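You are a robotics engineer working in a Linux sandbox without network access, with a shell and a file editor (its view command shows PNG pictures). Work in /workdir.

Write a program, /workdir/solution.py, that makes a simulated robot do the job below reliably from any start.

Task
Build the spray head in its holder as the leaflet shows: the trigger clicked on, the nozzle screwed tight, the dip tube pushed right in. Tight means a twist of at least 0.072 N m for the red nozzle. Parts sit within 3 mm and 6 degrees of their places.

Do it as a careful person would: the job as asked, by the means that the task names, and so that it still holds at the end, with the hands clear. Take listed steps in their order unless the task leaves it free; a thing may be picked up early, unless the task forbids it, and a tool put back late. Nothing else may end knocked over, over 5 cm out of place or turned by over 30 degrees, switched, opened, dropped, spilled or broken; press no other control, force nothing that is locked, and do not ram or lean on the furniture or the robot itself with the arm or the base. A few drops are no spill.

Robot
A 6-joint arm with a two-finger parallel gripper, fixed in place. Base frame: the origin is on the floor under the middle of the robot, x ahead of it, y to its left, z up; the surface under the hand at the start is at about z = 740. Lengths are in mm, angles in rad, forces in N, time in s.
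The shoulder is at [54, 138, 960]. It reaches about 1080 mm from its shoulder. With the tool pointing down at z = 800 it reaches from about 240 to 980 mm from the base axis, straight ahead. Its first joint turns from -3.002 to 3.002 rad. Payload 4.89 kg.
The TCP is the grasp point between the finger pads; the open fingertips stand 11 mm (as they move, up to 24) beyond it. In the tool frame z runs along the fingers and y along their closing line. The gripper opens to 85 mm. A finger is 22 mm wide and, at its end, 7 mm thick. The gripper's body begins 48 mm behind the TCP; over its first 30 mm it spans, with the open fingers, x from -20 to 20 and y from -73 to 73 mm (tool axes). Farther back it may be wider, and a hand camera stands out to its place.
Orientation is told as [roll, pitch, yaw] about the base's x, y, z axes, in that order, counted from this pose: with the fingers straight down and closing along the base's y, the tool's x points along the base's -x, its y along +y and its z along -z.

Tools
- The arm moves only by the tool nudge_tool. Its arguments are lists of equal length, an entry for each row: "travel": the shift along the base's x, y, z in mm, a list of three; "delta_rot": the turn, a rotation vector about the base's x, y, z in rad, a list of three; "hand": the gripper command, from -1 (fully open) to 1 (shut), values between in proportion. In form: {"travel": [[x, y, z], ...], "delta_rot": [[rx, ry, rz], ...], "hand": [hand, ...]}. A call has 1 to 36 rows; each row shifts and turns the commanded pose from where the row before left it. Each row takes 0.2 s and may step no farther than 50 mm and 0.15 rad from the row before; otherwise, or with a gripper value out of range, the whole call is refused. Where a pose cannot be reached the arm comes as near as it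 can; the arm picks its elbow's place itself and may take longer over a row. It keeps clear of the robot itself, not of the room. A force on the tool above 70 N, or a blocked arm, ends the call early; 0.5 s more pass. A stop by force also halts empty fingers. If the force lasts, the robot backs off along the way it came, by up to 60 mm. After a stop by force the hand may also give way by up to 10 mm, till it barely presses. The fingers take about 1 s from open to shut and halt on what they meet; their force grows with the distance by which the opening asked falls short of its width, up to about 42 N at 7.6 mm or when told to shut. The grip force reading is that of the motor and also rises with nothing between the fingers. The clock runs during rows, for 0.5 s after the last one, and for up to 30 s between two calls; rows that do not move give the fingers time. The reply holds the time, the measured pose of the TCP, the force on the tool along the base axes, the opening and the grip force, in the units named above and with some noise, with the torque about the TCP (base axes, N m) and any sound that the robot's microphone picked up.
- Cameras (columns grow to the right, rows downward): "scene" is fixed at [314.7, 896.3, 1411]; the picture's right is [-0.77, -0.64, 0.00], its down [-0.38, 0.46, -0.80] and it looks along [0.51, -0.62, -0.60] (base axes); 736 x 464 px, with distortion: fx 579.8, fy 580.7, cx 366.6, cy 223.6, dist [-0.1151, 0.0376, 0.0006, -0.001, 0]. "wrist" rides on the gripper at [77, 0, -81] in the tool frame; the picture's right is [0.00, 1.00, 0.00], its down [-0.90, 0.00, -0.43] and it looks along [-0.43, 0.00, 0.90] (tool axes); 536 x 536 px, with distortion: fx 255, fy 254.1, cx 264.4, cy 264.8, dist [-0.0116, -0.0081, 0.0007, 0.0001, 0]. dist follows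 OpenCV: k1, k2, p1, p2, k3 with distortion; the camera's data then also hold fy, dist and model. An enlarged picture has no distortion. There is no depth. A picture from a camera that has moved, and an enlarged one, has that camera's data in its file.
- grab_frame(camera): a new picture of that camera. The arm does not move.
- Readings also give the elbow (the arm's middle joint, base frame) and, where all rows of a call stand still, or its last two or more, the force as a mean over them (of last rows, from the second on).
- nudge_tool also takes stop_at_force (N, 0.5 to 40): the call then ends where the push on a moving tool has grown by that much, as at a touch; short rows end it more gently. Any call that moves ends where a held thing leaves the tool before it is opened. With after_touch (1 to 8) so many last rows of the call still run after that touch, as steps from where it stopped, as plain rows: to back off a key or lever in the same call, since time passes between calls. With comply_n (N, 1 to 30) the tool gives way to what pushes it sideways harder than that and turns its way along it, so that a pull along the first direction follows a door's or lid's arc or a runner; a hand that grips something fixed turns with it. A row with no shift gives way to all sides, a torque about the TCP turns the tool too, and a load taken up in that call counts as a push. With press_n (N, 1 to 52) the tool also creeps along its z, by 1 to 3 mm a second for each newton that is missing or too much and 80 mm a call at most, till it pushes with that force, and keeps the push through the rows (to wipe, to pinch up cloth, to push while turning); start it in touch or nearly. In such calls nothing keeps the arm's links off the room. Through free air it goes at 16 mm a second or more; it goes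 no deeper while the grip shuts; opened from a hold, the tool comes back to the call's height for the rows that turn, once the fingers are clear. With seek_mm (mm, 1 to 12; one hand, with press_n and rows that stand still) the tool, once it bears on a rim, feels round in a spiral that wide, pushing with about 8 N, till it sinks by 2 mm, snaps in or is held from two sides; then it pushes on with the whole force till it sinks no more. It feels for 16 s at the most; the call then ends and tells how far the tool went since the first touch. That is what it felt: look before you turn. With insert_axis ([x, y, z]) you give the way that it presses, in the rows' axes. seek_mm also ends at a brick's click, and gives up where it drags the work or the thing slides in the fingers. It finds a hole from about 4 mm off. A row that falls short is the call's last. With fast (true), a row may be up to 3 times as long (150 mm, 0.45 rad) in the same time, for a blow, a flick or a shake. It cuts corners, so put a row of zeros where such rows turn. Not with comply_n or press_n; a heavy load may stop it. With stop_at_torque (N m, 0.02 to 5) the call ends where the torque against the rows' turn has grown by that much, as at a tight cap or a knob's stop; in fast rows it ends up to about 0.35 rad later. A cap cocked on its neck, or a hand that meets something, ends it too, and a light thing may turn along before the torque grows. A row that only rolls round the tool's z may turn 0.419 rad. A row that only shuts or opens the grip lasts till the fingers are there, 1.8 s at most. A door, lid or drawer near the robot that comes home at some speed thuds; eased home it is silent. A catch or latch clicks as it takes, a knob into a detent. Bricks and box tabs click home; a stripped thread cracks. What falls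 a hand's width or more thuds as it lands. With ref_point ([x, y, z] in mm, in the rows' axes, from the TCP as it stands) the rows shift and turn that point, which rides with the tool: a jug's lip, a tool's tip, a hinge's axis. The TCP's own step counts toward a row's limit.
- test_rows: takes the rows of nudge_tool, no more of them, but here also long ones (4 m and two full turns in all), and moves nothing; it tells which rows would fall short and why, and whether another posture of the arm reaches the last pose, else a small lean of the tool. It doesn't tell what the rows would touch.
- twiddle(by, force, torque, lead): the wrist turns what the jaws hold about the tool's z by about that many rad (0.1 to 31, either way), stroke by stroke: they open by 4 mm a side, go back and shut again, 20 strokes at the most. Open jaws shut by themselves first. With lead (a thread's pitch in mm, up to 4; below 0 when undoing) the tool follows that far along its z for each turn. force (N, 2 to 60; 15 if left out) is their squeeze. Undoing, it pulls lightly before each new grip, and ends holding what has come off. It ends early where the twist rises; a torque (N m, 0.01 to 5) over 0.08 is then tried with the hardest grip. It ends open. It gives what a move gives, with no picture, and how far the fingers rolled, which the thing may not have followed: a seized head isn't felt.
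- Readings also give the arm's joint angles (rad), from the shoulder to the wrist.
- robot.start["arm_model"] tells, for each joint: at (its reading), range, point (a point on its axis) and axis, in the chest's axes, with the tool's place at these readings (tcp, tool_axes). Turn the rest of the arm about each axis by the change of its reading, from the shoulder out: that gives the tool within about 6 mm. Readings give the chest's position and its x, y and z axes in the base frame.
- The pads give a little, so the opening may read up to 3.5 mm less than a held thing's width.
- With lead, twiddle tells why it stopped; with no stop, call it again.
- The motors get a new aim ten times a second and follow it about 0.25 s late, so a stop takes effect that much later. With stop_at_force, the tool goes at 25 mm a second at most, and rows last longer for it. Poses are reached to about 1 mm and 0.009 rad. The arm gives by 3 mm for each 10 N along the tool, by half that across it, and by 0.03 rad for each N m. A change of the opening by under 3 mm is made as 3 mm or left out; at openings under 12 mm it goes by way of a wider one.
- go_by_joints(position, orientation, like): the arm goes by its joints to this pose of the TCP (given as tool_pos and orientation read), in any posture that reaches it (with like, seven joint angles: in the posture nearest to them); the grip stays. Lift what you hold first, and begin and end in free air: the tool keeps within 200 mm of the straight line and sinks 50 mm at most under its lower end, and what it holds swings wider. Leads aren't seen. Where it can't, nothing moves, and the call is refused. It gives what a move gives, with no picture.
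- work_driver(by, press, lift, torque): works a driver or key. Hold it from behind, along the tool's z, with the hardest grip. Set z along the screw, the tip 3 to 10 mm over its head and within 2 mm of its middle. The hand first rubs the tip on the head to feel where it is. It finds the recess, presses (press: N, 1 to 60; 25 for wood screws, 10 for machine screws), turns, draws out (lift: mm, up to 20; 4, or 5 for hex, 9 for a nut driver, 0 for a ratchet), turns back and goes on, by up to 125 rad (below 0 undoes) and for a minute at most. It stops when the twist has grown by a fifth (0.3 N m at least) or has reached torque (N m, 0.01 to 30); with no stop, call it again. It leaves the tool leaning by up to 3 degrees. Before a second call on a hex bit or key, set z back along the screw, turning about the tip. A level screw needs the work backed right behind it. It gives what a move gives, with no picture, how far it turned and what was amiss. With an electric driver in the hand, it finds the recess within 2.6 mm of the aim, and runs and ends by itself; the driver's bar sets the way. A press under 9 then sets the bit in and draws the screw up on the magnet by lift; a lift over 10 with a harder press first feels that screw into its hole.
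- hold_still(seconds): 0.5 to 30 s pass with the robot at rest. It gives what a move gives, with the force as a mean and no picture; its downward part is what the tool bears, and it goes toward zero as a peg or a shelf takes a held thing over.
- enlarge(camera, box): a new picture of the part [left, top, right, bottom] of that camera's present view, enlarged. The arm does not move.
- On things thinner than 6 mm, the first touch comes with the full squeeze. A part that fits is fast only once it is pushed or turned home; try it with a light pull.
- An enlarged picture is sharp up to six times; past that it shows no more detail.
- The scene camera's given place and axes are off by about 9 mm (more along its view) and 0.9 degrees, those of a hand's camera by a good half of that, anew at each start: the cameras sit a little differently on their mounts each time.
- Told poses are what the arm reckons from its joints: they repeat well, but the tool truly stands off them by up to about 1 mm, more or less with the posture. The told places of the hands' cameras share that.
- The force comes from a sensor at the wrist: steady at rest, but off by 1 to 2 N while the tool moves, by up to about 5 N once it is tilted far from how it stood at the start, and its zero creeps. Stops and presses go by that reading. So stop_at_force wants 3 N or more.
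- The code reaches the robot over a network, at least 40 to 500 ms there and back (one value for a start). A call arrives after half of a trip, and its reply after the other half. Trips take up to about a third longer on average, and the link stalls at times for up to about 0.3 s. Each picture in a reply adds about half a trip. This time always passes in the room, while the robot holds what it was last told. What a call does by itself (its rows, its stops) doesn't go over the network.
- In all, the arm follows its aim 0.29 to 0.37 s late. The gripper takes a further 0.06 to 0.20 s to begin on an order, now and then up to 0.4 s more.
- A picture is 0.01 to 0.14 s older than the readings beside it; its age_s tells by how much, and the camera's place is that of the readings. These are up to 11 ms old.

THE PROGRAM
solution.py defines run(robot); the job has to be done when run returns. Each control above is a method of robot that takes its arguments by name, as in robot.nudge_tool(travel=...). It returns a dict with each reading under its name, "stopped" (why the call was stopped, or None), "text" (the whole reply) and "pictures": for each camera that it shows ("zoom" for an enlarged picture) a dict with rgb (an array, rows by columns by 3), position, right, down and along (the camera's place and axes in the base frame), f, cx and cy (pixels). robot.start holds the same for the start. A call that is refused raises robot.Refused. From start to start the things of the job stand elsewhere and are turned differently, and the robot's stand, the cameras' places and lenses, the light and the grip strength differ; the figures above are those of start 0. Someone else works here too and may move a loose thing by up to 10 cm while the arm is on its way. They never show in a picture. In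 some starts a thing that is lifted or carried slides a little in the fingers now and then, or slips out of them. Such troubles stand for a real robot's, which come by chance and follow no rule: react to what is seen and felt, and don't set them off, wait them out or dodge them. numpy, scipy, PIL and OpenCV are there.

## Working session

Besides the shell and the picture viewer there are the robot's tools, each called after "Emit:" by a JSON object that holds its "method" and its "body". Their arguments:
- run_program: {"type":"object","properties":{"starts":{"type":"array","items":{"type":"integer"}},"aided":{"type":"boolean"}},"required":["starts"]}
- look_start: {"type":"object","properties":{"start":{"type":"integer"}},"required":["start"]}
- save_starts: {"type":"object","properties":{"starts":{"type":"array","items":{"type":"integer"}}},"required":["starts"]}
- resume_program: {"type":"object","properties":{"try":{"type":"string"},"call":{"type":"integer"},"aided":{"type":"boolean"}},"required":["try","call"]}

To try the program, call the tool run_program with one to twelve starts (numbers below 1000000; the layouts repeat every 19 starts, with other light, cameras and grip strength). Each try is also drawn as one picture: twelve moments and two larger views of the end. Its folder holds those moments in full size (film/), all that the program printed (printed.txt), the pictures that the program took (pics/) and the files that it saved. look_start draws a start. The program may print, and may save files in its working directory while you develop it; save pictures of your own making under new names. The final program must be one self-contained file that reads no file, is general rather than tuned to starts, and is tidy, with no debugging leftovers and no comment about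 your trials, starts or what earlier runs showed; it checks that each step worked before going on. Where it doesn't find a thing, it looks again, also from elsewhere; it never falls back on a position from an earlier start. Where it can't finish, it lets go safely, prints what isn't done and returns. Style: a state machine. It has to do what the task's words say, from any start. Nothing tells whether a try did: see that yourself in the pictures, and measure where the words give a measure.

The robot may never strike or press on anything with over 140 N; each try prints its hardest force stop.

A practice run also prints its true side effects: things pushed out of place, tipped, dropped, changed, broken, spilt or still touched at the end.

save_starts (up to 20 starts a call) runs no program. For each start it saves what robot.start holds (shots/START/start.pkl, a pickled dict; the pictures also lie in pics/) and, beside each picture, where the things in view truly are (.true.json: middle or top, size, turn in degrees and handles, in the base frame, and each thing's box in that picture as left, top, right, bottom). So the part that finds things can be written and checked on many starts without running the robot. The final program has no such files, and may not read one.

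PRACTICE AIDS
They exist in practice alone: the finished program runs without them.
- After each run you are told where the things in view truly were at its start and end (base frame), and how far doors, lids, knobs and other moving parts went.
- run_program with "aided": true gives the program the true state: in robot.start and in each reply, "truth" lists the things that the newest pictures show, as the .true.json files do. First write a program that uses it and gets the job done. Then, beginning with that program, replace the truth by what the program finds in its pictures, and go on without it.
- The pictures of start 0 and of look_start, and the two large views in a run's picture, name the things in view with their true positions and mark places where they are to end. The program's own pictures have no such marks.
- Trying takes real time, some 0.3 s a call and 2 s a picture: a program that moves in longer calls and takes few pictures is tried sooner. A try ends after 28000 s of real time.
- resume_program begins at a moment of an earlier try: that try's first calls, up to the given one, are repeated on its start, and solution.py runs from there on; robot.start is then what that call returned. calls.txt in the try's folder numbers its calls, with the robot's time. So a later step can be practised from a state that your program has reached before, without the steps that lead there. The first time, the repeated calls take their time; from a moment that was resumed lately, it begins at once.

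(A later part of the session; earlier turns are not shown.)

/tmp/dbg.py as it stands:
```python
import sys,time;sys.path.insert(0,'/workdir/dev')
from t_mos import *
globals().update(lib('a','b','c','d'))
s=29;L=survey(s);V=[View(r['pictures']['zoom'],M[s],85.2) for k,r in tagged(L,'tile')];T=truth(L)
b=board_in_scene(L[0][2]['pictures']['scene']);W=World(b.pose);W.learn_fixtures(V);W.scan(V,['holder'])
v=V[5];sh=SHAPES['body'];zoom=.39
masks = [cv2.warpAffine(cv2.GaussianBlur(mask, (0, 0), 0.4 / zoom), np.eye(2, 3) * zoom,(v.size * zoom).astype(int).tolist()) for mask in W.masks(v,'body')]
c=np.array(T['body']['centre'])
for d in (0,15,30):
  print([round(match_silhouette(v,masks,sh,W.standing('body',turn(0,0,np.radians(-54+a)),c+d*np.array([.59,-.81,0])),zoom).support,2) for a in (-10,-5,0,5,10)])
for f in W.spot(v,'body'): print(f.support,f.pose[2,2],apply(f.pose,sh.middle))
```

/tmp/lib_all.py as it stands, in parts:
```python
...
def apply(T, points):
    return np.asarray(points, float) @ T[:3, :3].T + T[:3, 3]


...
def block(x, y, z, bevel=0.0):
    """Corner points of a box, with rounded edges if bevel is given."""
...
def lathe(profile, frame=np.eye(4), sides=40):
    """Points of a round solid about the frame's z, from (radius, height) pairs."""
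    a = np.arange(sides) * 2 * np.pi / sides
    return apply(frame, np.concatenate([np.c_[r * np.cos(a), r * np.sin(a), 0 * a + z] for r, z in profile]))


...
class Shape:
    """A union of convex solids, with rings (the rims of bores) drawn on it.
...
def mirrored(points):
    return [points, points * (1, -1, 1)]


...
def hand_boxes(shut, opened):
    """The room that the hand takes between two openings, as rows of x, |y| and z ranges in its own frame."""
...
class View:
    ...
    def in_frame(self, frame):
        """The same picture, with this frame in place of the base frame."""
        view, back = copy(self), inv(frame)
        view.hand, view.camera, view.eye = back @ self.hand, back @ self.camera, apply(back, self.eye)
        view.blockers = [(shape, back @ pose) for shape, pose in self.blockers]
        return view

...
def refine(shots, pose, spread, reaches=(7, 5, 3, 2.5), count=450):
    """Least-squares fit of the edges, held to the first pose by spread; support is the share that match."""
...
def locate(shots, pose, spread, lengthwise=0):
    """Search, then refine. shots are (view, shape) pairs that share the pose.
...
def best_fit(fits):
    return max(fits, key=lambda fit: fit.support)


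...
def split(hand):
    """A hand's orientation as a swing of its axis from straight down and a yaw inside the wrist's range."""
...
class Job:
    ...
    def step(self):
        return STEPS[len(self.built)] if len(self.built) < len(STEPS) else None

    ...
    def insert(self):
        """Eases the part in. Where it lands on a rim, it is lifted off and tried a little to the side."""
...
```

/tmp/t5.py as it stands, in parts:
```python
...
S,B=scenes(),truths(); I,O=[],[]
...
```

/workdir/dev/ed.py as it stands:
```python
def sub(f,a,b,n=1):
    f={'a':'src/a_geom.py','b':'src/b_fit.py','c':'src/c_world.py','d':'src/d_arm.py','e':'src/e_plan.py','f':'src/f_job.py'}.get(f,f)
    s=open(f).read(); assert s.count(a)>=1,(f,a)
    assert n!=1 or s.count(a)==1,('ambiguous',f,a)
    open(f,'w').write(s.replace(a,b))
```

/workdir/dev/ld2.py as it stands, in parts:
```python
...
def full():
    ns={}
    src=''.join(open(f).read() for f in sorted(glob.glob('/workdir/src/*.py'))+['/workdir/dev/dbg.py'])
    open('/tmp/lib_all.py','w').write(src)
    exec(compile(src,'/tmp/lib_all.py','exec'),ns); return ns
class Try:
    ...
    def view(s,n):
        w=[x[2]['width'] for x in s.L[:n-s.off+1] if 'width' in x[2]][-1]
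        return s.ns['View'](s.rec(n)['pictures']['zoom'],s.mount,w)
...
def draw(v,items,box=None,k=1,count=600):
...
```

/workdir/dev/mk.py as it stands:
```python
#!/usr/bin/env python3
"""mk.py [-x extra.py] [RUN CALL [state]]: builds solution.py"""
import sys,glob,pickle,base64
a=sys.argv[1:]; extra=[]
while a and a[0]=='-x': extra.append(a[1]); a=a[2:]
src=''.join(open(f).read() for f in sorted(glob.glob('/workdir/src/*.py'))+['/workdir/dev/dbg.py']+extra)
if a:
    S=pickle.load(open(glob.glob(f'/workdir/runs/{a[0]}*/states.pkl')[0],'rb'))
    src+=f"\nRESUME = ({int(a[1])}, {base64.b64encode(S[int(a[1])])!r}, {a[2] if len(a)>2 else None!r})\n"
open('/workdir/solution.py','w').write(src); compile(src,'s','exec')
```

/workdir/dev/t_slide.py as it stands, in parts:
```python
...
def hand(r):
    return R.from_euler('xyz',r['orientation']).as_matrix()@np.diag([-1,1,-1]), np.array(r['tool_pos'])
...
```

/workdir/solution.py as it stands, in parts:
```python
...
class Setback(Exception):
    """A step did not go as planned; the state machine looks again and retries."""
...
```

View /tmp/a.png

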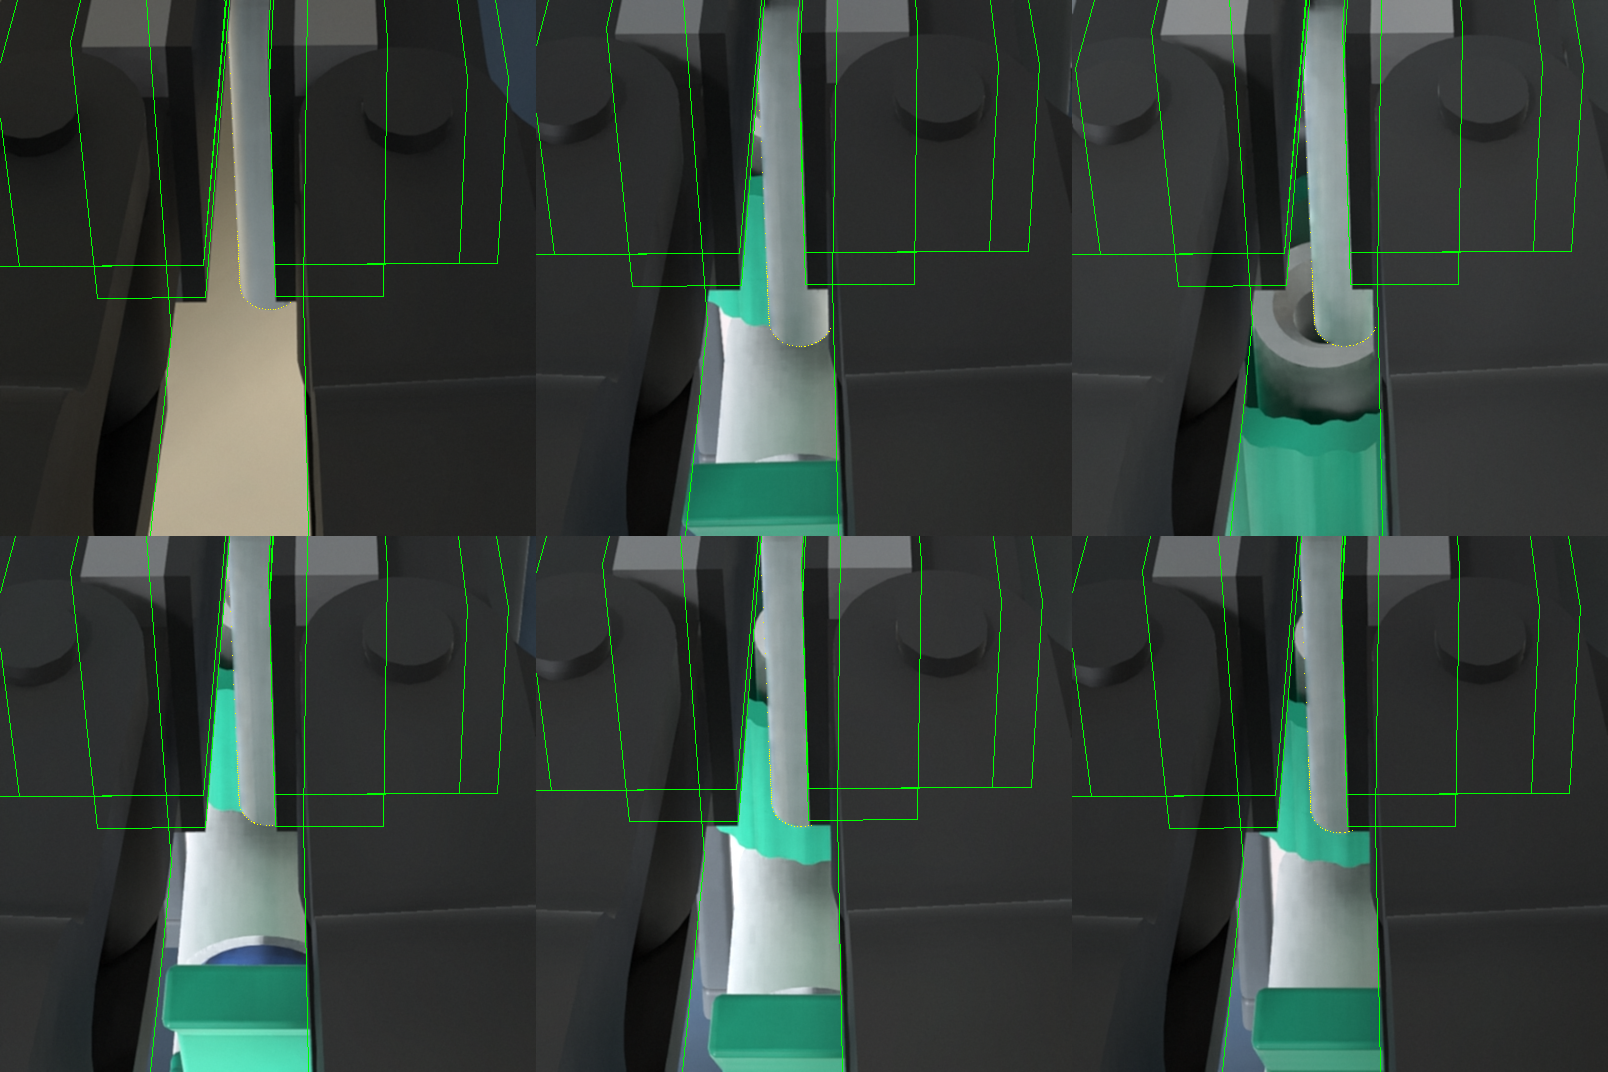

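```bash
cd /workdir && cat > dev/t_tip5.py <<'E'
import sys,time,glob,os; sys.path.insert(0,'/workdir/dev')
from ld2 import *
ns=full(); globals().update(ns)
def fingers2(width):
    boxes = hand_boxes(width - 1.2, width)[:4]; boxes[3,2]+=2.4
    return Shape([solid for box in boxes for solid in mirrored(block(*box.reshape(3, 2)))])
ns['fingers']=fingers2
shape=Shape([lathe([(3, 0), (3, 130)]), lathe([(3.2, 127.4), (6.45, 131), (6.45, 150), (5.2, 152)])],ends=[((0, 0, 1), 7), ((0, 0, 139), 16)])
for d in sorted(glob.glob(sys.argv[1])):
    T=Try(ns,os.path.basename(d))
    for st,s in T.S.items():
        if pickle.loads(s)[0]!='carry': continue
        job=T.job(st)
        if job.step.part!='tube': continue
        held=job.held
        n=st+1
        while n not in T.S or n==st+1 and False:
            k=n-T.off
            if k+1>=len(T.L): break
            if T.L[k][0]=='enlarge' and T.L[k+1][0]=='enlarge' and T.L[k-1][0]!='enlarge':
                views=[T.view(n),T.view(n+1)]
                shots=[(v.in_frame(v.hand),shape) for v in views]
                firm = best_fit(method(shots, held, (2, 0.3, 0, 0.01, 0, 0.004)) for method in (refine, locate))
                slid = locate(shots, firm.pose, (1, 0.3, 5, 0.01, 0.15, 0.004))
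                def ends(f):
                    out=[]
                    for (v,_),e in zip(shots,shape.ends):
                        v=copy(v); v.focus=e
                        out.append(round(float(refine([(v,shape)],f.pose,np.zeros(6),(3,)).support),2))
                    return out
                a,b=(apply(f.pose,[(0,0,0),(0,0,152)]) for f in (firm,slid))
                print(d[-3:],n,'x0 %.0f'%a[0,0],'sup %.2f %.2f'%(firm.support,slid.support),ends(firm),ends(slid),'tip',(b-a)[0].round(1),'far',(b-a)[1].round(1),flush=True)
                held=firm.pose
            n+=1
E
(python3 dev/t_tip5.py 'runs/047_*' > /tmp/o1 2>&1 &  python3 dev/t_tip5.py 'runs/048_*' > /tmp/o2 2>&1; wait); cat /tmp/o1 /tmp/o2
```

```text
235 302 x0 -49 sup 0.79 0.75 [0.85, 0.74] [1.0, 0.66] tip [ 0.2  0.2 -1.4] far [ 0.1 -0.4  3.6]
235 306 x0 -49 sup 0.76 0.76 [0.76, 0.73] [1.0, 0.67] tip [-0.1  0.1 -1. ] far [-0.1 -0.2  2.2]
236 364 x0 -49 sup 0.76 0.89 [0.63, 0.75] [1.0, 0.85] tip [ 0.7  0.1 -0.9] far [ 0.7 -0.1  2.9]
236 368 x0 -49 sup 0.73 0.75 [0.63, 0.73] [1.0, 0.67] tip [ 0.8  0.1 -0.9] far [ 0.7 -0.2  3. ]
237 295 x0 -49 sup 0.76 0.70 [1.0, 0.65] [1.0, 0.61] tip [-0.2 -0.   0.1] far [-0.2 -0.1  1.1]
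237 300 x0 -49 sup 0.79 0.72 [1.0, 0.69] [1.0, 0.61] tip [-0.2 -0.   0.1] far [-0.2 -0.   1. ]
238 393 x0 -49 sup 0.76 0.76 [0.72, 0.74] [1.0, 0.67] tip [-0.2  0.1 -0.8] far [-0.2 -0.2  2.2]
238 398 x0 -49 sup 0.73 0.86 [0.66, 0.71] [1.0, 0.81] tip [-0.   0.2 -2.9] far [-0.2 -0.2  3.4]
238 402 x0 -49 sup 0.73 0.85 [0.67, 0.72] [0.98, 0.8] tip [ 0.   0.3 -2.9] far [-0.1 -0.2  3.5]
239 316 x0 -50 sup 0.79 0.76 [0.73, 0.77] [1.0, 0.66] tip [-0.1  0.1 -1.4] far [-0.1 -0.1  1. ]
239 320 x0 -50 sup 0.70 0.70 [0.65, 0.68] [1.0, 0.63] tip [ 0.2  0.1 -1.4] far [ 0.2 -0.1  1. ]
240 350 x0 -49 sup 0.79 0.83 [1.0, 0.72] [1.0, 0.78] tip [-0.2 -0.   0. ] far [-0.2 -0.   2.7]
240 354 x0 -49 sup 0.77 0.76 [1.0, 0.68] [1.0, 0.69] tip [-0.2 -0.   0.1] far [-0.2 -0.1  2.6]
241 253 x0 -50 sup 0.73 0.89 [0.81, 0.7] [1.0, 0.87] tip [ 0.7 -0.1 -0.7] far [0.6 0.1 2.3]
241 257 x0 -50 sup 0.73 0.87 [0.62, 0.74] [1.0, 0.83] tip [ 0.6 -0.1 -0.8] far [0.6 0.1 2.1]
242 373 x0 -64 sup 0.74 0.76 [0.52, 0.81] [0.92, 0.69] tip [ 0.4  0.5 -1. ] far [0.3 0.1 2.4]
242 377 x0 -65 sup 0.78 0.82 [0.67, 0.79] [1.0, 0.76] tip [ 0.4 -0.1 -1.1] far [0.4 0.1 2.5]
242 381 x0 -64 sup 0.74 0.80 [0.66, 0.74] [1.0, 0.73] tip [ 0.4 -0.1 -1.1] far [0.4 0.2 2.5]
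242 385 x0 -64 sup 0.75 0.86 [0.63, 0.75] [1.0, 0.8] tip [ 0.4 -0.1 -1.1] far [0.3 0.1 2.4]
243 291 x0 -57 sup 0.59 0.76 [0.54, 0.55] [1.0, 0.66] tip [-0.4 -0.  -0.6] far [-0.4 -0.   1.6]
243 295 x0 -57 sup 0.62 0.71 [0.61, 0.59] [1.0, 0.64] tip [ 0.2 -0.  -0.5] far [0.2 0.  1.2]
244 302 x0 -56 sup 0.76 0.78 [0.72, 0.74] [1.0, 0.7] tip [ 0.   0.  -1.8] far [-0.  -0.   2.2]
244 306 x0 -56 sup 0.70 0.77 [0.55, 0.73] [0.99, 0.68] tip [-0.1  0.  -1.7] far [-0.1  0.   1.7]
244 310 x0 -56 sup 0.72 0.73 [0.54, 0.75] [0.93, 0.66] tip [-0.1  0.  -1.8] far [-0.1 -0.   1.7]
245 367 x0 -64 sup 0.74 0.67 [0.74, 0.72] [1.0, 0.55] tip [ 0.2  0.  -0.4] far [ 0.2 -0.   1.9]
245 371 x0 -64 sup 0.73 0.74 [0.73, 0.69] [1.0, 0.62] tip [ 0.2  0.  -0.4] far [ 0.2 -0.   1.7]
246 341 x0 -44 sup 0.67 0.84 [0.74, 0.6] [1.0, 0.78] tip [-0.2  0.2 -1.8] far [-0.3 -0.2  2. ]
246 345 x0 -44 sup 0.52 0.73 [0.78, 0.43] [1.0, 0.64] tip [ 0.3  0.5 -5.5] far [-0.3 -0.5  8.3]
246 349 x0 -44 sup 0.54 0.79 [0.78, 0.45] [1.0, 0.72] tip [ 0.2  0.5 -5.4] far [-0.4 -0.7  8. ]
247 285 x0 -62 sup 0.74 0.60 [0.63, 0.74] [1.0, 0.45] tip [-0.6 -0.  -0.7] far [-0.6  0.1  2.5]
247 289 x0 -63 sup 0.70 0.74 [0.64, 0.7] [1.0, 0.63] tip [ 0.2 -0.  -0.7] far [0.2 0.  2.2]
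248 316 x0 -50 sup 0.71 0.80 [0.45, 0.74] [1.0, 0.75] tip [-0.1 -0.1 -1.6] far [-0.1 -0.   0.8]
248 321 x0 -50 sup 0.73 0.71 [0.59, 0.75] [1.0, 0.61] tip [-0.1 -0.2 -4.2] far [-0.4  0.   4.3]
248 325 x0 -50 sup 0.74 0.74 [0.61, 0.75] [1.0, 0.66] tip [-0.2 -0.2 -4.1] far [-0.4  0.1  4.1]
249 264 x0 -50 sup 0.75 0.70 [0.77, 0.71] [0.96, 0.6] tip [-0.1  0.1 -0.5] far [-0.2 -0.2  2. ]
249 268 x0 -50 sup 0.75 0.67 [0.63, 0.77] [1.0, 0.57] tip [ 0.2  0.5 -5.9] far [ 0.  -0.1  1. ]
249 370 x0 -49 sup 0.73 0.74 [0.64, 0.73] [1.0, 0.65] tip [-0.1 -0.1  0.9] far [-0.1 -0.2  3.4]
249 374 x0 -49 sup 0.77 0.73 [1.0, 0.7] [1.0, 0.63] tip [-0.1 -0.   0.1] far [-0.2 -0.4  6. ]
249 378 x0 -49 sup 0.75 0.69 [1.0, 0.66] [1.0, 0.58] tip [-0.1 -0.   0. ] far [-0.2 -0.4  6. ]
250 319 x0 -49 sup 0.84 0.78 [1.0, 0.77] [1.0, 0.72] tip [-0.4 -0.   0.3] far [-0.4 -0.   1.3]
250 323 x0 -49 sup 0.83 0.73 [1.0, 0.78] [1.0, 0.62] tip [-0.4 -0.   0.3] far [-0.4 -0.1  1.3]
251 301 x0 -49 sup 0.77 0.64 [0.53, 0.78] [1.0, 0.55] tip [-0.2 -0.1 -1.3] far [-0.2  0.1  2.2]
251 305 x0 -49 sup 0.77 0.82 [0.61, 0.77] [1.0, 0.76] tip [-0.4 -0.1 -1.2] far [-0.4  0.1  1.7]
252 387 x0 -49 sup 0.81 0.72 [0.64, 0.8] [1.0, 0.64] tip [-0.5 -0.1 -0.8] far [-0.5  0.1  1.7]
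252 392 x0 -49 sup 0.71 0.81 [0.53, 0.71] [1.0, 0.78] tip [-0.2 -0.1 -0.8] far [-0.2  0.1  1.6]
253 257 x0 -43 sup 0.75 0.77 [0.53, 0.79] [1.0, 0.7] tip [-0.  -0.1 -1.3] far [-0.   0.   1.4]
253 261 x0 -43 sup 0.71 0.76 [0.56, 0.71] [1.0, 0.7] tip [ 0.2 -0.1 -1.3] far [0.2 0.  1.2]
253 265 x0 -43 sup 0.73 0.73 [0.55, 0.73] [1.0, 0.66] tip [ 0.3 -0.1 -1.3] far [0.3 0.  1.2]
254 344 x0 -49 sup 0.71 0.77 [0.7, 0.68] [1.0, 0.68] tip [-0.   0.1 -2. ] far [-0.1 -0.1  2.1]
254 348 x0 -50 sup 0.71 0.72 [0.67, 0.7] [1.0, 0.64] tip [ 0.2  0.1 -1.8] far [ 0.2 -0.1  1.3]
255 341 x0 -50 sup 0.70 0.87 [0.54, 0.72] [1.0, 0.83] tip [ 0.7 -0.1 -1. ] far [0.6 0.1 2.5]
255 345 x0 -50 sup 0.70 0.66 [0.59, 0.7] [0.65, 0.68] tip [ 0.7  0.5 -1. ] far [ 0.7 -0.   2.6]
256 278 x0 -49 sup 0.70 0.74 [0.55, 0.71] [1.0, 0.66] tip [-0.3  0.   0.4] far [-0.3  0.   1.4]
256 283 x0 -49 sup 0.72 0.72 [0.51, 0.74] [1.0, 0.65] tip [-0.1  0.   0.4] far [-0.1 -0.   1.3]
257 298 x0 -50 sup 0.76 0.74 [0.57, 0.77] [1.0, 0.64] tip [-0.4 -0.1 -1.6] far [-0.5  0.1  2.3]
257 303 x0 -50 sup 0.72 0.83 [0.55, 0.74] [1.0, 0.79] tip [ 0.4 -0.1 -1.5] far [0.4 0.1 2. ]
258 333 x0 -50 sup 0.76 0.76 [0.95, 0.7] [1.0, 0.69] tip [ 0.  -0.  -0.2] far [0.  0.  1.9]
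258 337 x0 -50 sup 0.73 0.74 [1.0, 0.65] [1.0, 0.67] tip [ 0.  -0.  -0.2] far [0.  0.  1.9]
```

```bash
cd /workdir && cat > dev/t_tip6.py <<'E'
import sys,time,glob,os; sys.path.insert(0,'/workdir/dev')
from ld2 import *
ns=full(); globals().update(ns)
def fingers2(width):
    boxes = hand_boxes(width - 1.2, width)[:4]; boxes[3,2]+=2.4
    return Shape([solid for box in boxes for solid in mirrored(block(*box.reshape(3, 2)))])
ns['fingers']=fingers2
mk=lambda p:Shape([lathe([(3, 0), (3, 130)]), lathe(p)],ends=[((0, 0, 1), 7), ((0, 0, 139), 16)])
V={'old':[(4,127),(6.45,131),(6.45,150),(5.2,152)],
 'a':[(3.2,128),(6.45,131),(6.45,150),(5.2,152)],
 'b':[(3.5,128),(6.5,132),(6.5,150),(5,152)],
 'c':[(3.5,128),(6.5,131.5),(6.5,150),(4.5,152)],
 'd':[(3.2,128),(6.5,132),(6.5,150),(4.5,152)],
 'e':[(3.6,128),(6.5,131),(6.5,150),(5,152)],
}
V={k:mk(p) for k,p in V.items()}
res={k:[] for k in V}; ims=[]
for d in sorted(glob.glob('runs/048_*'))[::2]:
    T=Try(ns,os.path.basename(d))
    for st,s in T.S.items():
        if pickle.loads(s)[0]!='carry': continue
        job=T.job(st)
        if job.step.part!='tube': continue
        n=st+1
        views=[T.view(n),T.view(n+1)]
        for k,shape in V.items():
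            shots=[(v.in_frame(v.hand),shape) for v in views]
            firm = best_fit(method(shots, job.held, (2, 0.3, 0, 0.01, 0, 0.004)) for method in (refine, locate))
            slid = locate(shots, firm.pose, (1, 0.3, 5, 0.01, 0.15, 0.004))
            a,b=(apply(f.pose,[(0,0,0),(0,0,152)]) for f in (firm,slid))
            res[k].append((slid.support,(b-a)[0,2],(b-a)[1,2]))
            if k=='b' and len(ims)<2: ims.append(draw(views[1],[(shape,views[1].hand@slid.pose)],(160,90,370,420),3))
        break
for k,r in res.items(): print(k,np.mean(r,0).round(2),np.std(r,0).round(2))
cv2.imwrite('/tmp/a.png',np.hstack(ims))
E
python3 dev/t_tip6.py
```

```text
old [ 0.71 -1.11  2.  ] [0.1  0.53 1.43]
a [ 0.83 -0.54 -0.5 ] [0.01 0.36 0.42]
b [ 0.96 -0.58 -0.43] [0.02 0.37 0.49]
c [ 0.87 -0.89  0.26] [0.03 0.38 0.47]
d [ 0.9  -0.55 -1.12] [0.01 0.39 0.51]
e [ 0.82 -0.87  0.75] [0.03 0.37 0.99]
```

View /tmp/a.png

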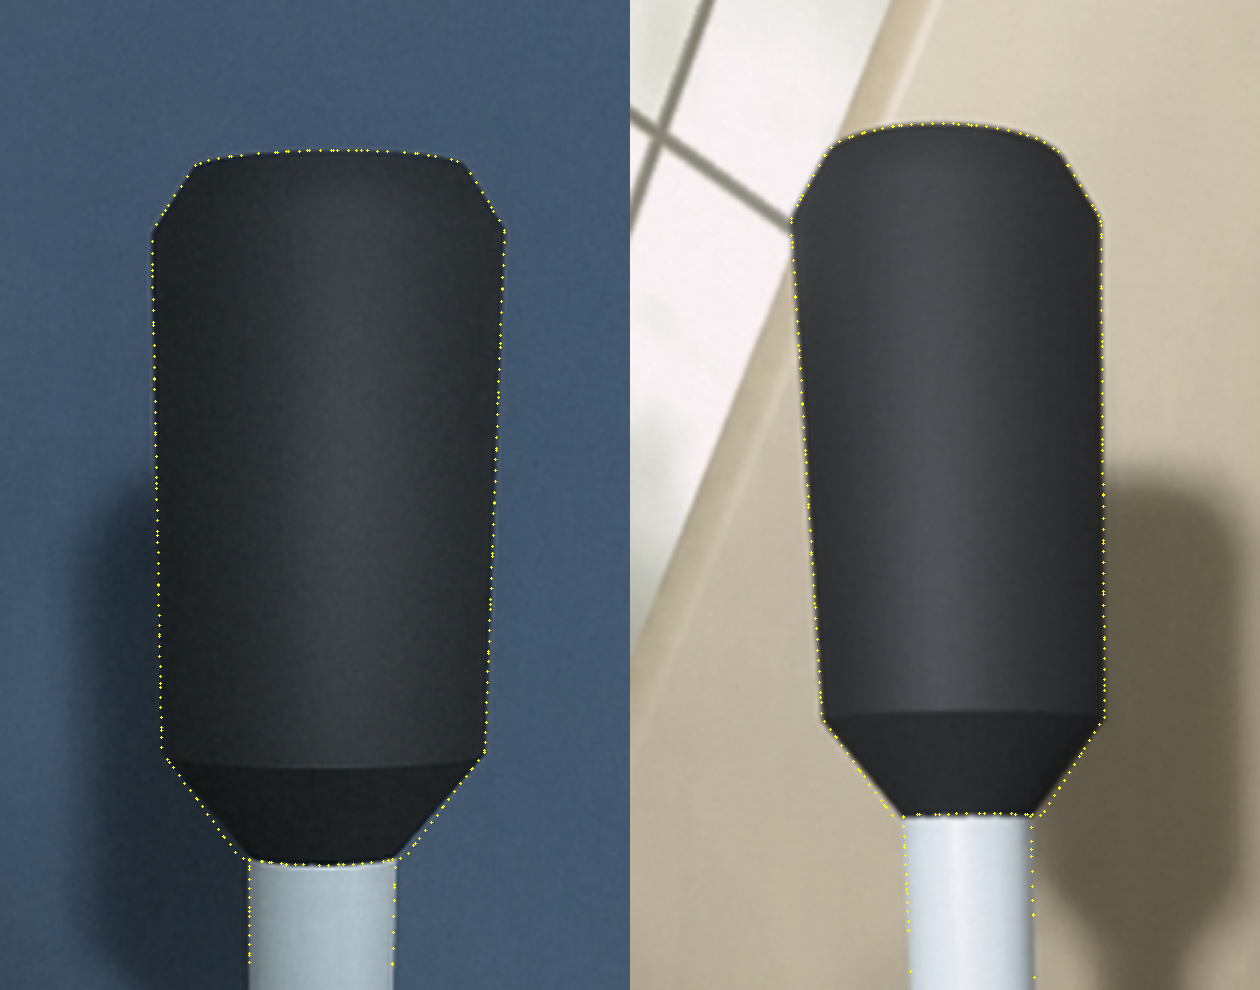

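```bash
cd /workdir && cat > /tmp/cnt.py <<'E'
import sys; sys.path.insert(0,'/workdir/dev')
from ld2 import *
ns=full(); print({k:len(v) for k,v in ns['GRASPS'].items()})
E
python3 /tmp/cnt.py; cp -r src /tmp/src_048; cat > /tmp/e.py <<'E'
import sys; sys.path.insert(0,'/workdir/dev')
from ed import sub
sub('a',"lathe([(4, 127), (6.45, 131), (6.45, 150), (5.2, 152)])","lathe([(3.2, 128), (6.5, 132), (6.5, 150), (5, 152)])")
sub('a','''        (-11, 11, inner, outer + 6.6, back - 37, tip),          # pads
        (-8, 8, inner, outer + 11.5, back - 37, tip - 6.5),     # their backs
        (-8, 8, inner, outer + 14, back - 37, tip - 11),
        (-14.5, 14.5, inner, outer + 39, back - 58, tip - 37),  # finger joints
        (-20, 20, inner, 60, -48, tip - 52),                    # links
        (-20, 20, 0, 74, -100, -48),                            # palm
        (-42, 42, 0, 44, -200, -98),                            # flange
        (-56, -30, 0, 18, -123, -83),                           # plug
        (35, 100, 0, 22, -130, -84)])                           # camera''','''        (-11, 11, inner, outer + 6.6, back - 37, tip),              # pads
        (-8, 8, inner, outer + 11.5, back - 37, tip - 6.5),         # their backs
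        (-8, 8, inner, outer + 14, back - 37, tip - 11),
        (-14.5, 14.5, inner + 2, outer + 39, back - 58, tip - 37),  # finger joints
        (-20, 20, inner, 60, -48, tip - 52),                        # links
        (-20, 20, 0, 74, -100, -48),                                # palm
        (-42, 42, 0, 44, -200, -98),                                # flange
        (-56, -30, 0, 18, -123, -83),                               # plug
        (35, 100, 0, 22, -130, -84)])                               # camera''')
sub('f','''        fit = slid if slid.support > firm.support + 1.5 / shape.radius else firm  # a small part's depth is unsure
''','''        doubt = 1.5 / shape.radius  # the depth of a small part is unsure; a long one shows it by its ends
        fit = slid if shape.ends or slid.support > firm.support + doubt else firm
''')
sub('f',"(-1, 1), (-1, -1), (2.8, 0), (-2.8, 0)],","(-1, 1), (-1, -1)],")
E
python3 /tmp/e.py; python3 /tmp/cnt.py; grep -h "AFTER" runs/04[678]_*/debug.txt | awk '{print $3}' | sort | uniq -c; grep -h "AFTER tube" runs/04[678]_*/debug.txt | cut -c1-140; grep -h " confirm " runs/04[2678]_*/debug.txt | awk '$5<0.55' | sort -k5 -n | cut -c1-110
```

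```text
{'body': 114, 'spring': 25, 'piston': 25, 'trigger': 38, 'pin': 25, 'nozzle': 25, 'tube': 34}
{'body': 114, 'spring': 25, 'piston': 25, 'trigger': 38, 'pin': 25, 'nozzle': 25, 'tube': 34}
     36 body
     36 nozzle
     36 pin
     36 piston
     36 spring
     42 trigger
     38 tube
[393] AFTER tube 0.869 0.771 [ 0.75 -0.45] [1.38] 0.011 True  
[319] AFTER tube 0.917 0.771 [-0.43 -1.01] [-0.06] 0.011 True  
[341] AFTER tube 0.937 0.789 [-0.58  0.39] [0.13] 0.005 True  
[428] AFTER tube 0.9 0.754 [-0.84 -0.63] [0.18] 0.008 True  
[368] AFTER tube 0.891 0.788 [0.16 0.49] [-0.1] 0.006 True  
[349] AFTER tube 0.924 0.804 [0.08 0.73] [-0.23] 0.003 True  
[348] AFTER tube 0.894 0.762 [-0.54  0.45] [0.17] 0.012 True  
[281] AFTER tube 0.922 0.794 [-0.44  0.14] [-0.21] 0.007 True  
[347] AFTER tube 0.865 0.763 [ 0.86 -0.09] [0.69] 0.009 True  
[304] AFTER tube 0.911 0.8 [ 0.53 -0.07] [0.06] 0.003 True  
[414] AFTER tube 0.914 0.771 [0.87 0.2 ] [0.36] 0.003 True  
[320] AFTER tube 0.883 0.793 [0.11 0.03] [-0.07] 0.002 True  
[333] AFTER tube 0.868 0.767 [0.62 0.26] [0.51] 0.012 True  
[393] AFTER tube 0.907 0.759 [-0.37 -0.05] [-0.35] 0.007 True  
[325] AFTER tube 0.912 0.752 [ 0.14 -0.55] [0.73] 0.012 True  
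[426] AFTER tube 0.91 0.785 [ 0.38 -0.1 ] [0.18] 0.001 True  
[345] AFTER tube 0.884 0.742 [-0.38 -0.32] [0.16] 0.005 True  
[385] AFTER tube 0.903 0.784 [ 1.24 -0.62] [0.14] 0.006 True  
[281] AFTER tube 0.896 0.734 [-0.25 -0.25] [-0.36] 0.005 True  
[414] AFTER tube 0.904 0.747 [ 0.1 -0.1] [0.17] 0.009 True  
[319] AFTER tube 0.893 0.754 [-0.36 -0.88] [-0.4] 0.005 True  
[333] AFTER tube 0.909 0.78 [-0.1  0.1] [-0.28] 0.002 True  
[397] AFTER tube 0.875 0.736 [-0.84 -0.65] [-0.21] 0.009 True  
[385] AFTER tube 0.925 0.813 [-0.28  0.02] [0.54] 0.004 True  
[315] AFTER tube 0.927 0.807 [ 0.1  -0.18] [-0.25] 0.005 True  
[364] AFTER tube 0.894 0.777 [0.12 0.79] [0.18] 0.007 True  
[352] AFTER tube 0.895 0.79 [-5.13 -1.22] [0.39] 0.065 True  
[358] AFTER tube 0.914 0.778 [-5.23 -1.18] [0.67] 0.073 True  
[405] AFTER tube 0.899 0.792 [0.28 0.8 ] [0.08] 0.009 True  
[348] AFTER tube 0.903 0.761 [ 0.59 -0.31] [-0.32] 0.006 True  
[330] AFTER tube 0.902 0.797 [-0.01  0.01] [-0.3] 0.003 True  
[417] AFTER tube 0.926 0.773 [ 0.37 -0.26] [0.16] 0.011 True  
[289] AFTER tube 0.932 0.801 [-1.23  0.16] [-0.52] 0.006 True  
[372] AFTER tube 0.874 0.764 [-0.63 -0.76] [0.75] 0.016 True  
[371] AFTER tube 0.926 0.763 [ 0.7  -0.17] [0.34] 0.005 True  
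[307] AFTER tube 0.883 0.755 [-1.12 -1.41] [-0.45] 0.012 True  
[328] AFTER tube 0.904 0.777 [-0.18  0.3 ] [0.23] 0.005 True  
[361] AFTER tube 0.903 0.75 [ 0.77 -0.3 ] [0.07] 0.008 True  
[251] confirm nozzle False 0.01 [-2.44 -2.77  0.  ] 0.0
[100] confirm piston False 0.03 [ 0.22 -1.62 -0.  ] -0.0
[127] confirm piston False 0.03 [ 2.51 -0.42  0.  ] -0.0
[137] confirm piston False 0.05 [2.47 2.34 0.  ] 0.0
[105] confirm piston False 0.06 [ 0.69 -0.08  0.  ] -0.0
[308] confirm nozzle False 0.06 [-0.63  1.5   0.  ] -0.0
[311] confirm nozzle False 0.06 [1.82 2.7  0.  ] -0.0
[295] confirm nozzle False 0.07 [-1.54 -0.36  0.  ] -0.0
[68] confirm spring False 0.07 [1.88 0.56 0.  ] 0.0
[104] confirm spring False 0.09 [ 0.54  2.5  -0.  ] 0.0
[83] confirm spring False 0.1 [0.13 2.24 0.  ] 0.0
[280] confirm nozzle False 0.11 [2.43 2.07 0.  ] -0.0
[132] confirm piston False 0.14 [ 0.65 -1.3   0.  ] 0.0
[81] confirm spring False 0.22 [-1.91  0.82 -0.  ] -0.0
[272] confirm nozzle False 0.23 [2.14 1.2  0.  ] -0.0
[148] confirm trigger False 0.35 [ 0.14 -3.11 -0.  ] 0.014
[291] confirm nozzle False 0.42 [ 0.88 -0.04  0.  ] -0.0
[278] confirm nozzle False 0.44 [ 0.94 -0.1   0.  ] -0.0
[304] confirm nozzle False 0.46 [0.94 0.28 0.  ] -0.0
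[213] confirm nozzle False 0.49 [0.68 0.12 0.  ] 0.0
[59] confirm body False 0.5 [ 0.04  0.76 -0.  ] -0.004
[95] confirm spring False 0.5 [ 0.1   3.24 -0.  ] 0.003
[83] confirm spring False 0.51 [-1.66 -2.77  0.  ] -0.024
[238] confirm nozzle False 0.52 [0.39 0.07 0.  ] 0.0
[255] confirm nozzle False 0.53 [ 0.63 -0.15  0.  ] -0.0
[287] confirm nozzle False 0.53 [ 0.53 -0.13  0.  ] -0.0
[253] confirm nozzle False 0.54 [ 0.73 -0.25  0.  ] 0.0
[276] confirm nozzle False 0.54 [ 0.58 -0.14  0.  ] -0.0
[332] confirm nozzle False 0.54 [ 0.55 -0.04  0.  ] -0.0
[85] confirm spring False 0.54 [ 0.14  0.32 -0.  ] 0.016
```

```bash
cd /workdir && python3 - <<'E'
import re,glob,numpy as np,collections
R=collections.defaultdict(list)
for f in glob.glob('runs/04[2678]_*/debug.txt'):
    for l in open(f):
        m=re.match(r'\[\d+\] AFTER (\w+) (\S+) (\S+) \[(.*?)\] \[(.*?)\] (\S+) (\w+)',l)
        if m: R[m[1]].append((float(m[3]),np.hypot(*map(float,m[4].split())),float(m[5]),float(m[6])))
for k,r in R.items():
    r=np.array(r); ok=(r[:,1]<3)&(r[:,3]<0.1)&(r[:,0]>0.42)
    r=r[ok]; print(k,len(r),(~ok).sum(),'pres min',r[:,0].min(),'across max',r[:,1].max().round(2),'along',r[:,2].min(),r[:,2].max(),'tilt max',r[:,3].max())
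E
```

```text
body 47 0 pres min 0.681 across max 1.38 along -1.18 1.1 tilt max 0.007
spring 47 0 pres min 0.51 across max 2.25 along -0.74 2.37 tilt max 0.045
piston 47 0 pres min 0.557 across max 0.54 along -0.27 0.75 tilt max 0.022
trigger 53 2 pres min 0.569 across max 2.9 along -1.77 0.82 tilt max 0.054
pin 47 0 pres min 0.512 across max 1.17 along -0.37 0.67 tilt max 0.054
nozzle 47 0 pres min 0.597 across max 0.86 along -0.54 0.53 tilt max 0.051
tube 48 2 pres min 0.734 across max 1.8 along -0.52 5.26 tilt max 0.016
```

```bash
cd /workdir && cat > /tmp/e.py <<'E'
import sys; sys.path.insert(0,'/workdir/dev')
from ed import sub
sub('f','''            offset = inv(home) @ fit.pose
            across, along = np.split(apply(offset, shape.middle) - shape.middle, [2])
''','''            offset = inv(home) @ fit.pose
            across, along = np.split(apply(offset, shape.middle) - shape.middle, [2])
            aside = max(norm(across), norm(offset[:2, 3]))  # of the part's middle, and of the end that goes in
''')
sub('f',"and norm(across) < 3 and -4.5","and aside < 3 and -4.5")
sub('f',"np.arccos(offset[2, 2]), self.fastened,","np.arccos(offset[2, 2]), self.fastened, aside,")
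sub('f','''        if fit.support < 0.45:
            raise Setback(f"the {name} has moved")''','''        if fit.support < 0.38:
            raise Setback(f"the {name} has moved")''')
E
python3 /tmp/e.py; python3 dev/mk.py 048_start249 263 carry; tail -20 solution.py | cut -c1-200
```

```text
    reading = {k: v for k, v in job.arm.reading.items() if k not in ('pictures', 'truth')}
    _STATES[_G['n']] = _STATES.get(_G['n']) or _pickle.dumps((state.__name__, _plainify({k: v for k, v in job.__dict__.items() if k != 'resumed'}), reading))
RESUME = None
def run(robot):
    robot = _G['robot'] = _Rec(robot)
    try:
        if RESUME:
            import base64
            _G['n'] = RESUME[0]
            name, data, reading = _pickle.loads(base64.b64decode(RESUME[1]))
            job = object.__new__(Job); job.__dict__.update(_revive(data))
            job.arm.robot = robot; job.arm.reading = reading; job.arm.__dict__.setdefault("clicks", 0); job.__dict__.setdefault("board_known", True)
            job.resumed = getattr(job, RESUME[2] or name)
        else:
            job = Job(robot)
        job.run()
    finally:
        robot.save(); _pickle.dump(_STATES, open('states.pkl', 'wb'))

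RESUME = (263, b'gASVlhQAAAAAAACMBWNhcnJ5lH2UKIwDYXJtlIwGX19vYl9flIwDQXJtlH2UKIwDYWltlIwWbnVtcHkuX2NvcmUubXVsdGlhcnJheZSMDF9yZWNvbnN0cnVjdJSTlIwFbnVtcHmUjAduZGFycmF5lJOUSwCFlEMBYpSHlFKUKEsBSwRLBIaUaAq
```

Emit:
{"method": "resume_program", "body": {"try": "048_start249", "call": 263}}

```text
start 249: the program ran to its end; ended at 605 s after 36 calls; force stops 0; side effects: none; picture: runs/049_start249/film.png
truly, at the start (base frame, mm): spray head holder middle [735.0, 361.0, 772.0], turned 93.0 degrees; pump body middle [815.0, 511.0, 785.0], turned 16.0 degrees; steel spring middle [666.0, 44.0, 756.0], turned 173.0 degrees; blue piston middle [844.0, 228.0, 761.0], turned -86.0 degrees; orange swirl pin middle [696.0, 94.0, 759.0], turned 144.0 degrees; white dip tube middle [585.0, 76.0, 752.0], turned 120.0 degrees; green trigger middle [689.0, 532.0, 757.0], turned -165.0 degrees; red nozzle middle [789.0, 52.0, 760.0], turned 165.0 degrees; blue work board middle [720.0, 320.0, 755.0], turned -90.0 degrees
truly, at the end (base frame, mm): spray head holder middle [735.0, 361.0, 772.0], turned 94.0 degrees; pump body middle [739.0, 308.0, 809.0], turned 93.0 degrees; blue piston middle [739.0, 307.0, 819.0], turned -35.0 degrees; white dip tube middle [732.0, 409.0, 789.0], turned 94.0 degrees; green trigger middle [738.0, 316.0, 834.0], turned 93.0 degrees; red nozzle middle [740.0, 283.0, 844.0], turned 154.0 degrees; blue work board middle [720.0, 320.0, 755.0], turned -90.0 degrees; leaflet middle [1031.0, 340.0, 873.0], turned -95.0 degrees
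done: the spray head is built
```

```bash
cd /workdir && cat runs/049_start249/debug.txt | cut -c1-160; python3 dev/mk.py
```

```text
[263] STATE carry tube t=548 cpu=2
[265] in hand tube 0.89 [-1.75 -0.11  0.  ] [-0.01 -0.   -0.  ]
[265] in hand tube 0.98 [-1.86 -0.07 -0.54] [-0.01  0.01 -0.  ]
[269] in hand tube 0.93 [ 0.03 -0.11 -0.  ] [0. 0. 0.]
[269] in hand tube 0.99 [ 0.   -0.07 -0.5 ] [-0.   -0.01  0.  ]
[270] confirm holder False 0.95 [-0.73  0.03 -0.  ] 0.006
[270] line up [-0.87 -0.12 -0.66] [0.01 0.   0.01]
[271] STATE lay_tube tube t=561 cpu=4
[274] lay 0 0.0 [-0.3 -0.7  0.2]
[274] STATE insert tube t=567 cpu=4
[276] insert 0 0 0 out 2.413 [-0.6 -0.4 -0.3]
[276] STATE push_tube tube t=573 cpu=4
[277] press [ 0.6 -1.  -0.1] 0.2 [-0.6 -0.2 -0.4] [0.03, -0.05, -0.01] 5.9
[278] press [ 0.2 -2.3 -0.3] -0.013 [-0.4 -0.4 -0.4] [0.05, -0.06, 0.0] 5.9
[279] press [ 0.1 -2.2 -0.3] -0.119 [-0.3 -0.5 -0.3] [0.08, -0.05, 0.0] 5.9
[280] press [ 0.9 -3.2 -0.3] 0.093 [-0.5 -0.3 -0.4] [0.05, -0.06, -0.01] 5.9
[281] press [ 0.2 -3.6 -0.3] 2.714 [-0.9  2.3  0.3] [0.1, -0.04, -0.02] 5.9
[282] press [ 0.2 -3.7 -0.3] 2.508 [-0.8  2.1  0.1] [0.11, -0.03, -0.01] 5.9
[283] press [ 0.2 -3.9  0.2] 5.807 [-0.9  5.4  0.7] [0.11, -0.03, 0.01] 5.9
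[284] press [ 0.3 -4.   0.2] 5.595 [-0.7  5.2  0.8] [0.13, -0.02, 0.01] 5.9
[285] press [ 0.5 -4.1 -0.1] 8.334 [-1.4  7.9  1.5] [0.17, -0.04, -0.01] 5.9
[286] STATE release tube t=584 cpu=4
[288] STATE inspect tube t=588 cpu=4
[295] base 0.806 [ 0.54 -0.23 -0.  ] -0.002
[295] AFTER tube 0.981 0.799 [ 0.57 -0.09] [-0.27] 0.007 True 0.577  
[295] STATE find  t=598 cpu=6
[295] STATE finish  t=598 cpu=6
[299] FINAL body 0.685 0.653 
[299] FINAL trigger 0.811 0.613 
[299] FINAL nozzle 0.768 0.747 
[299] FINAL  
```

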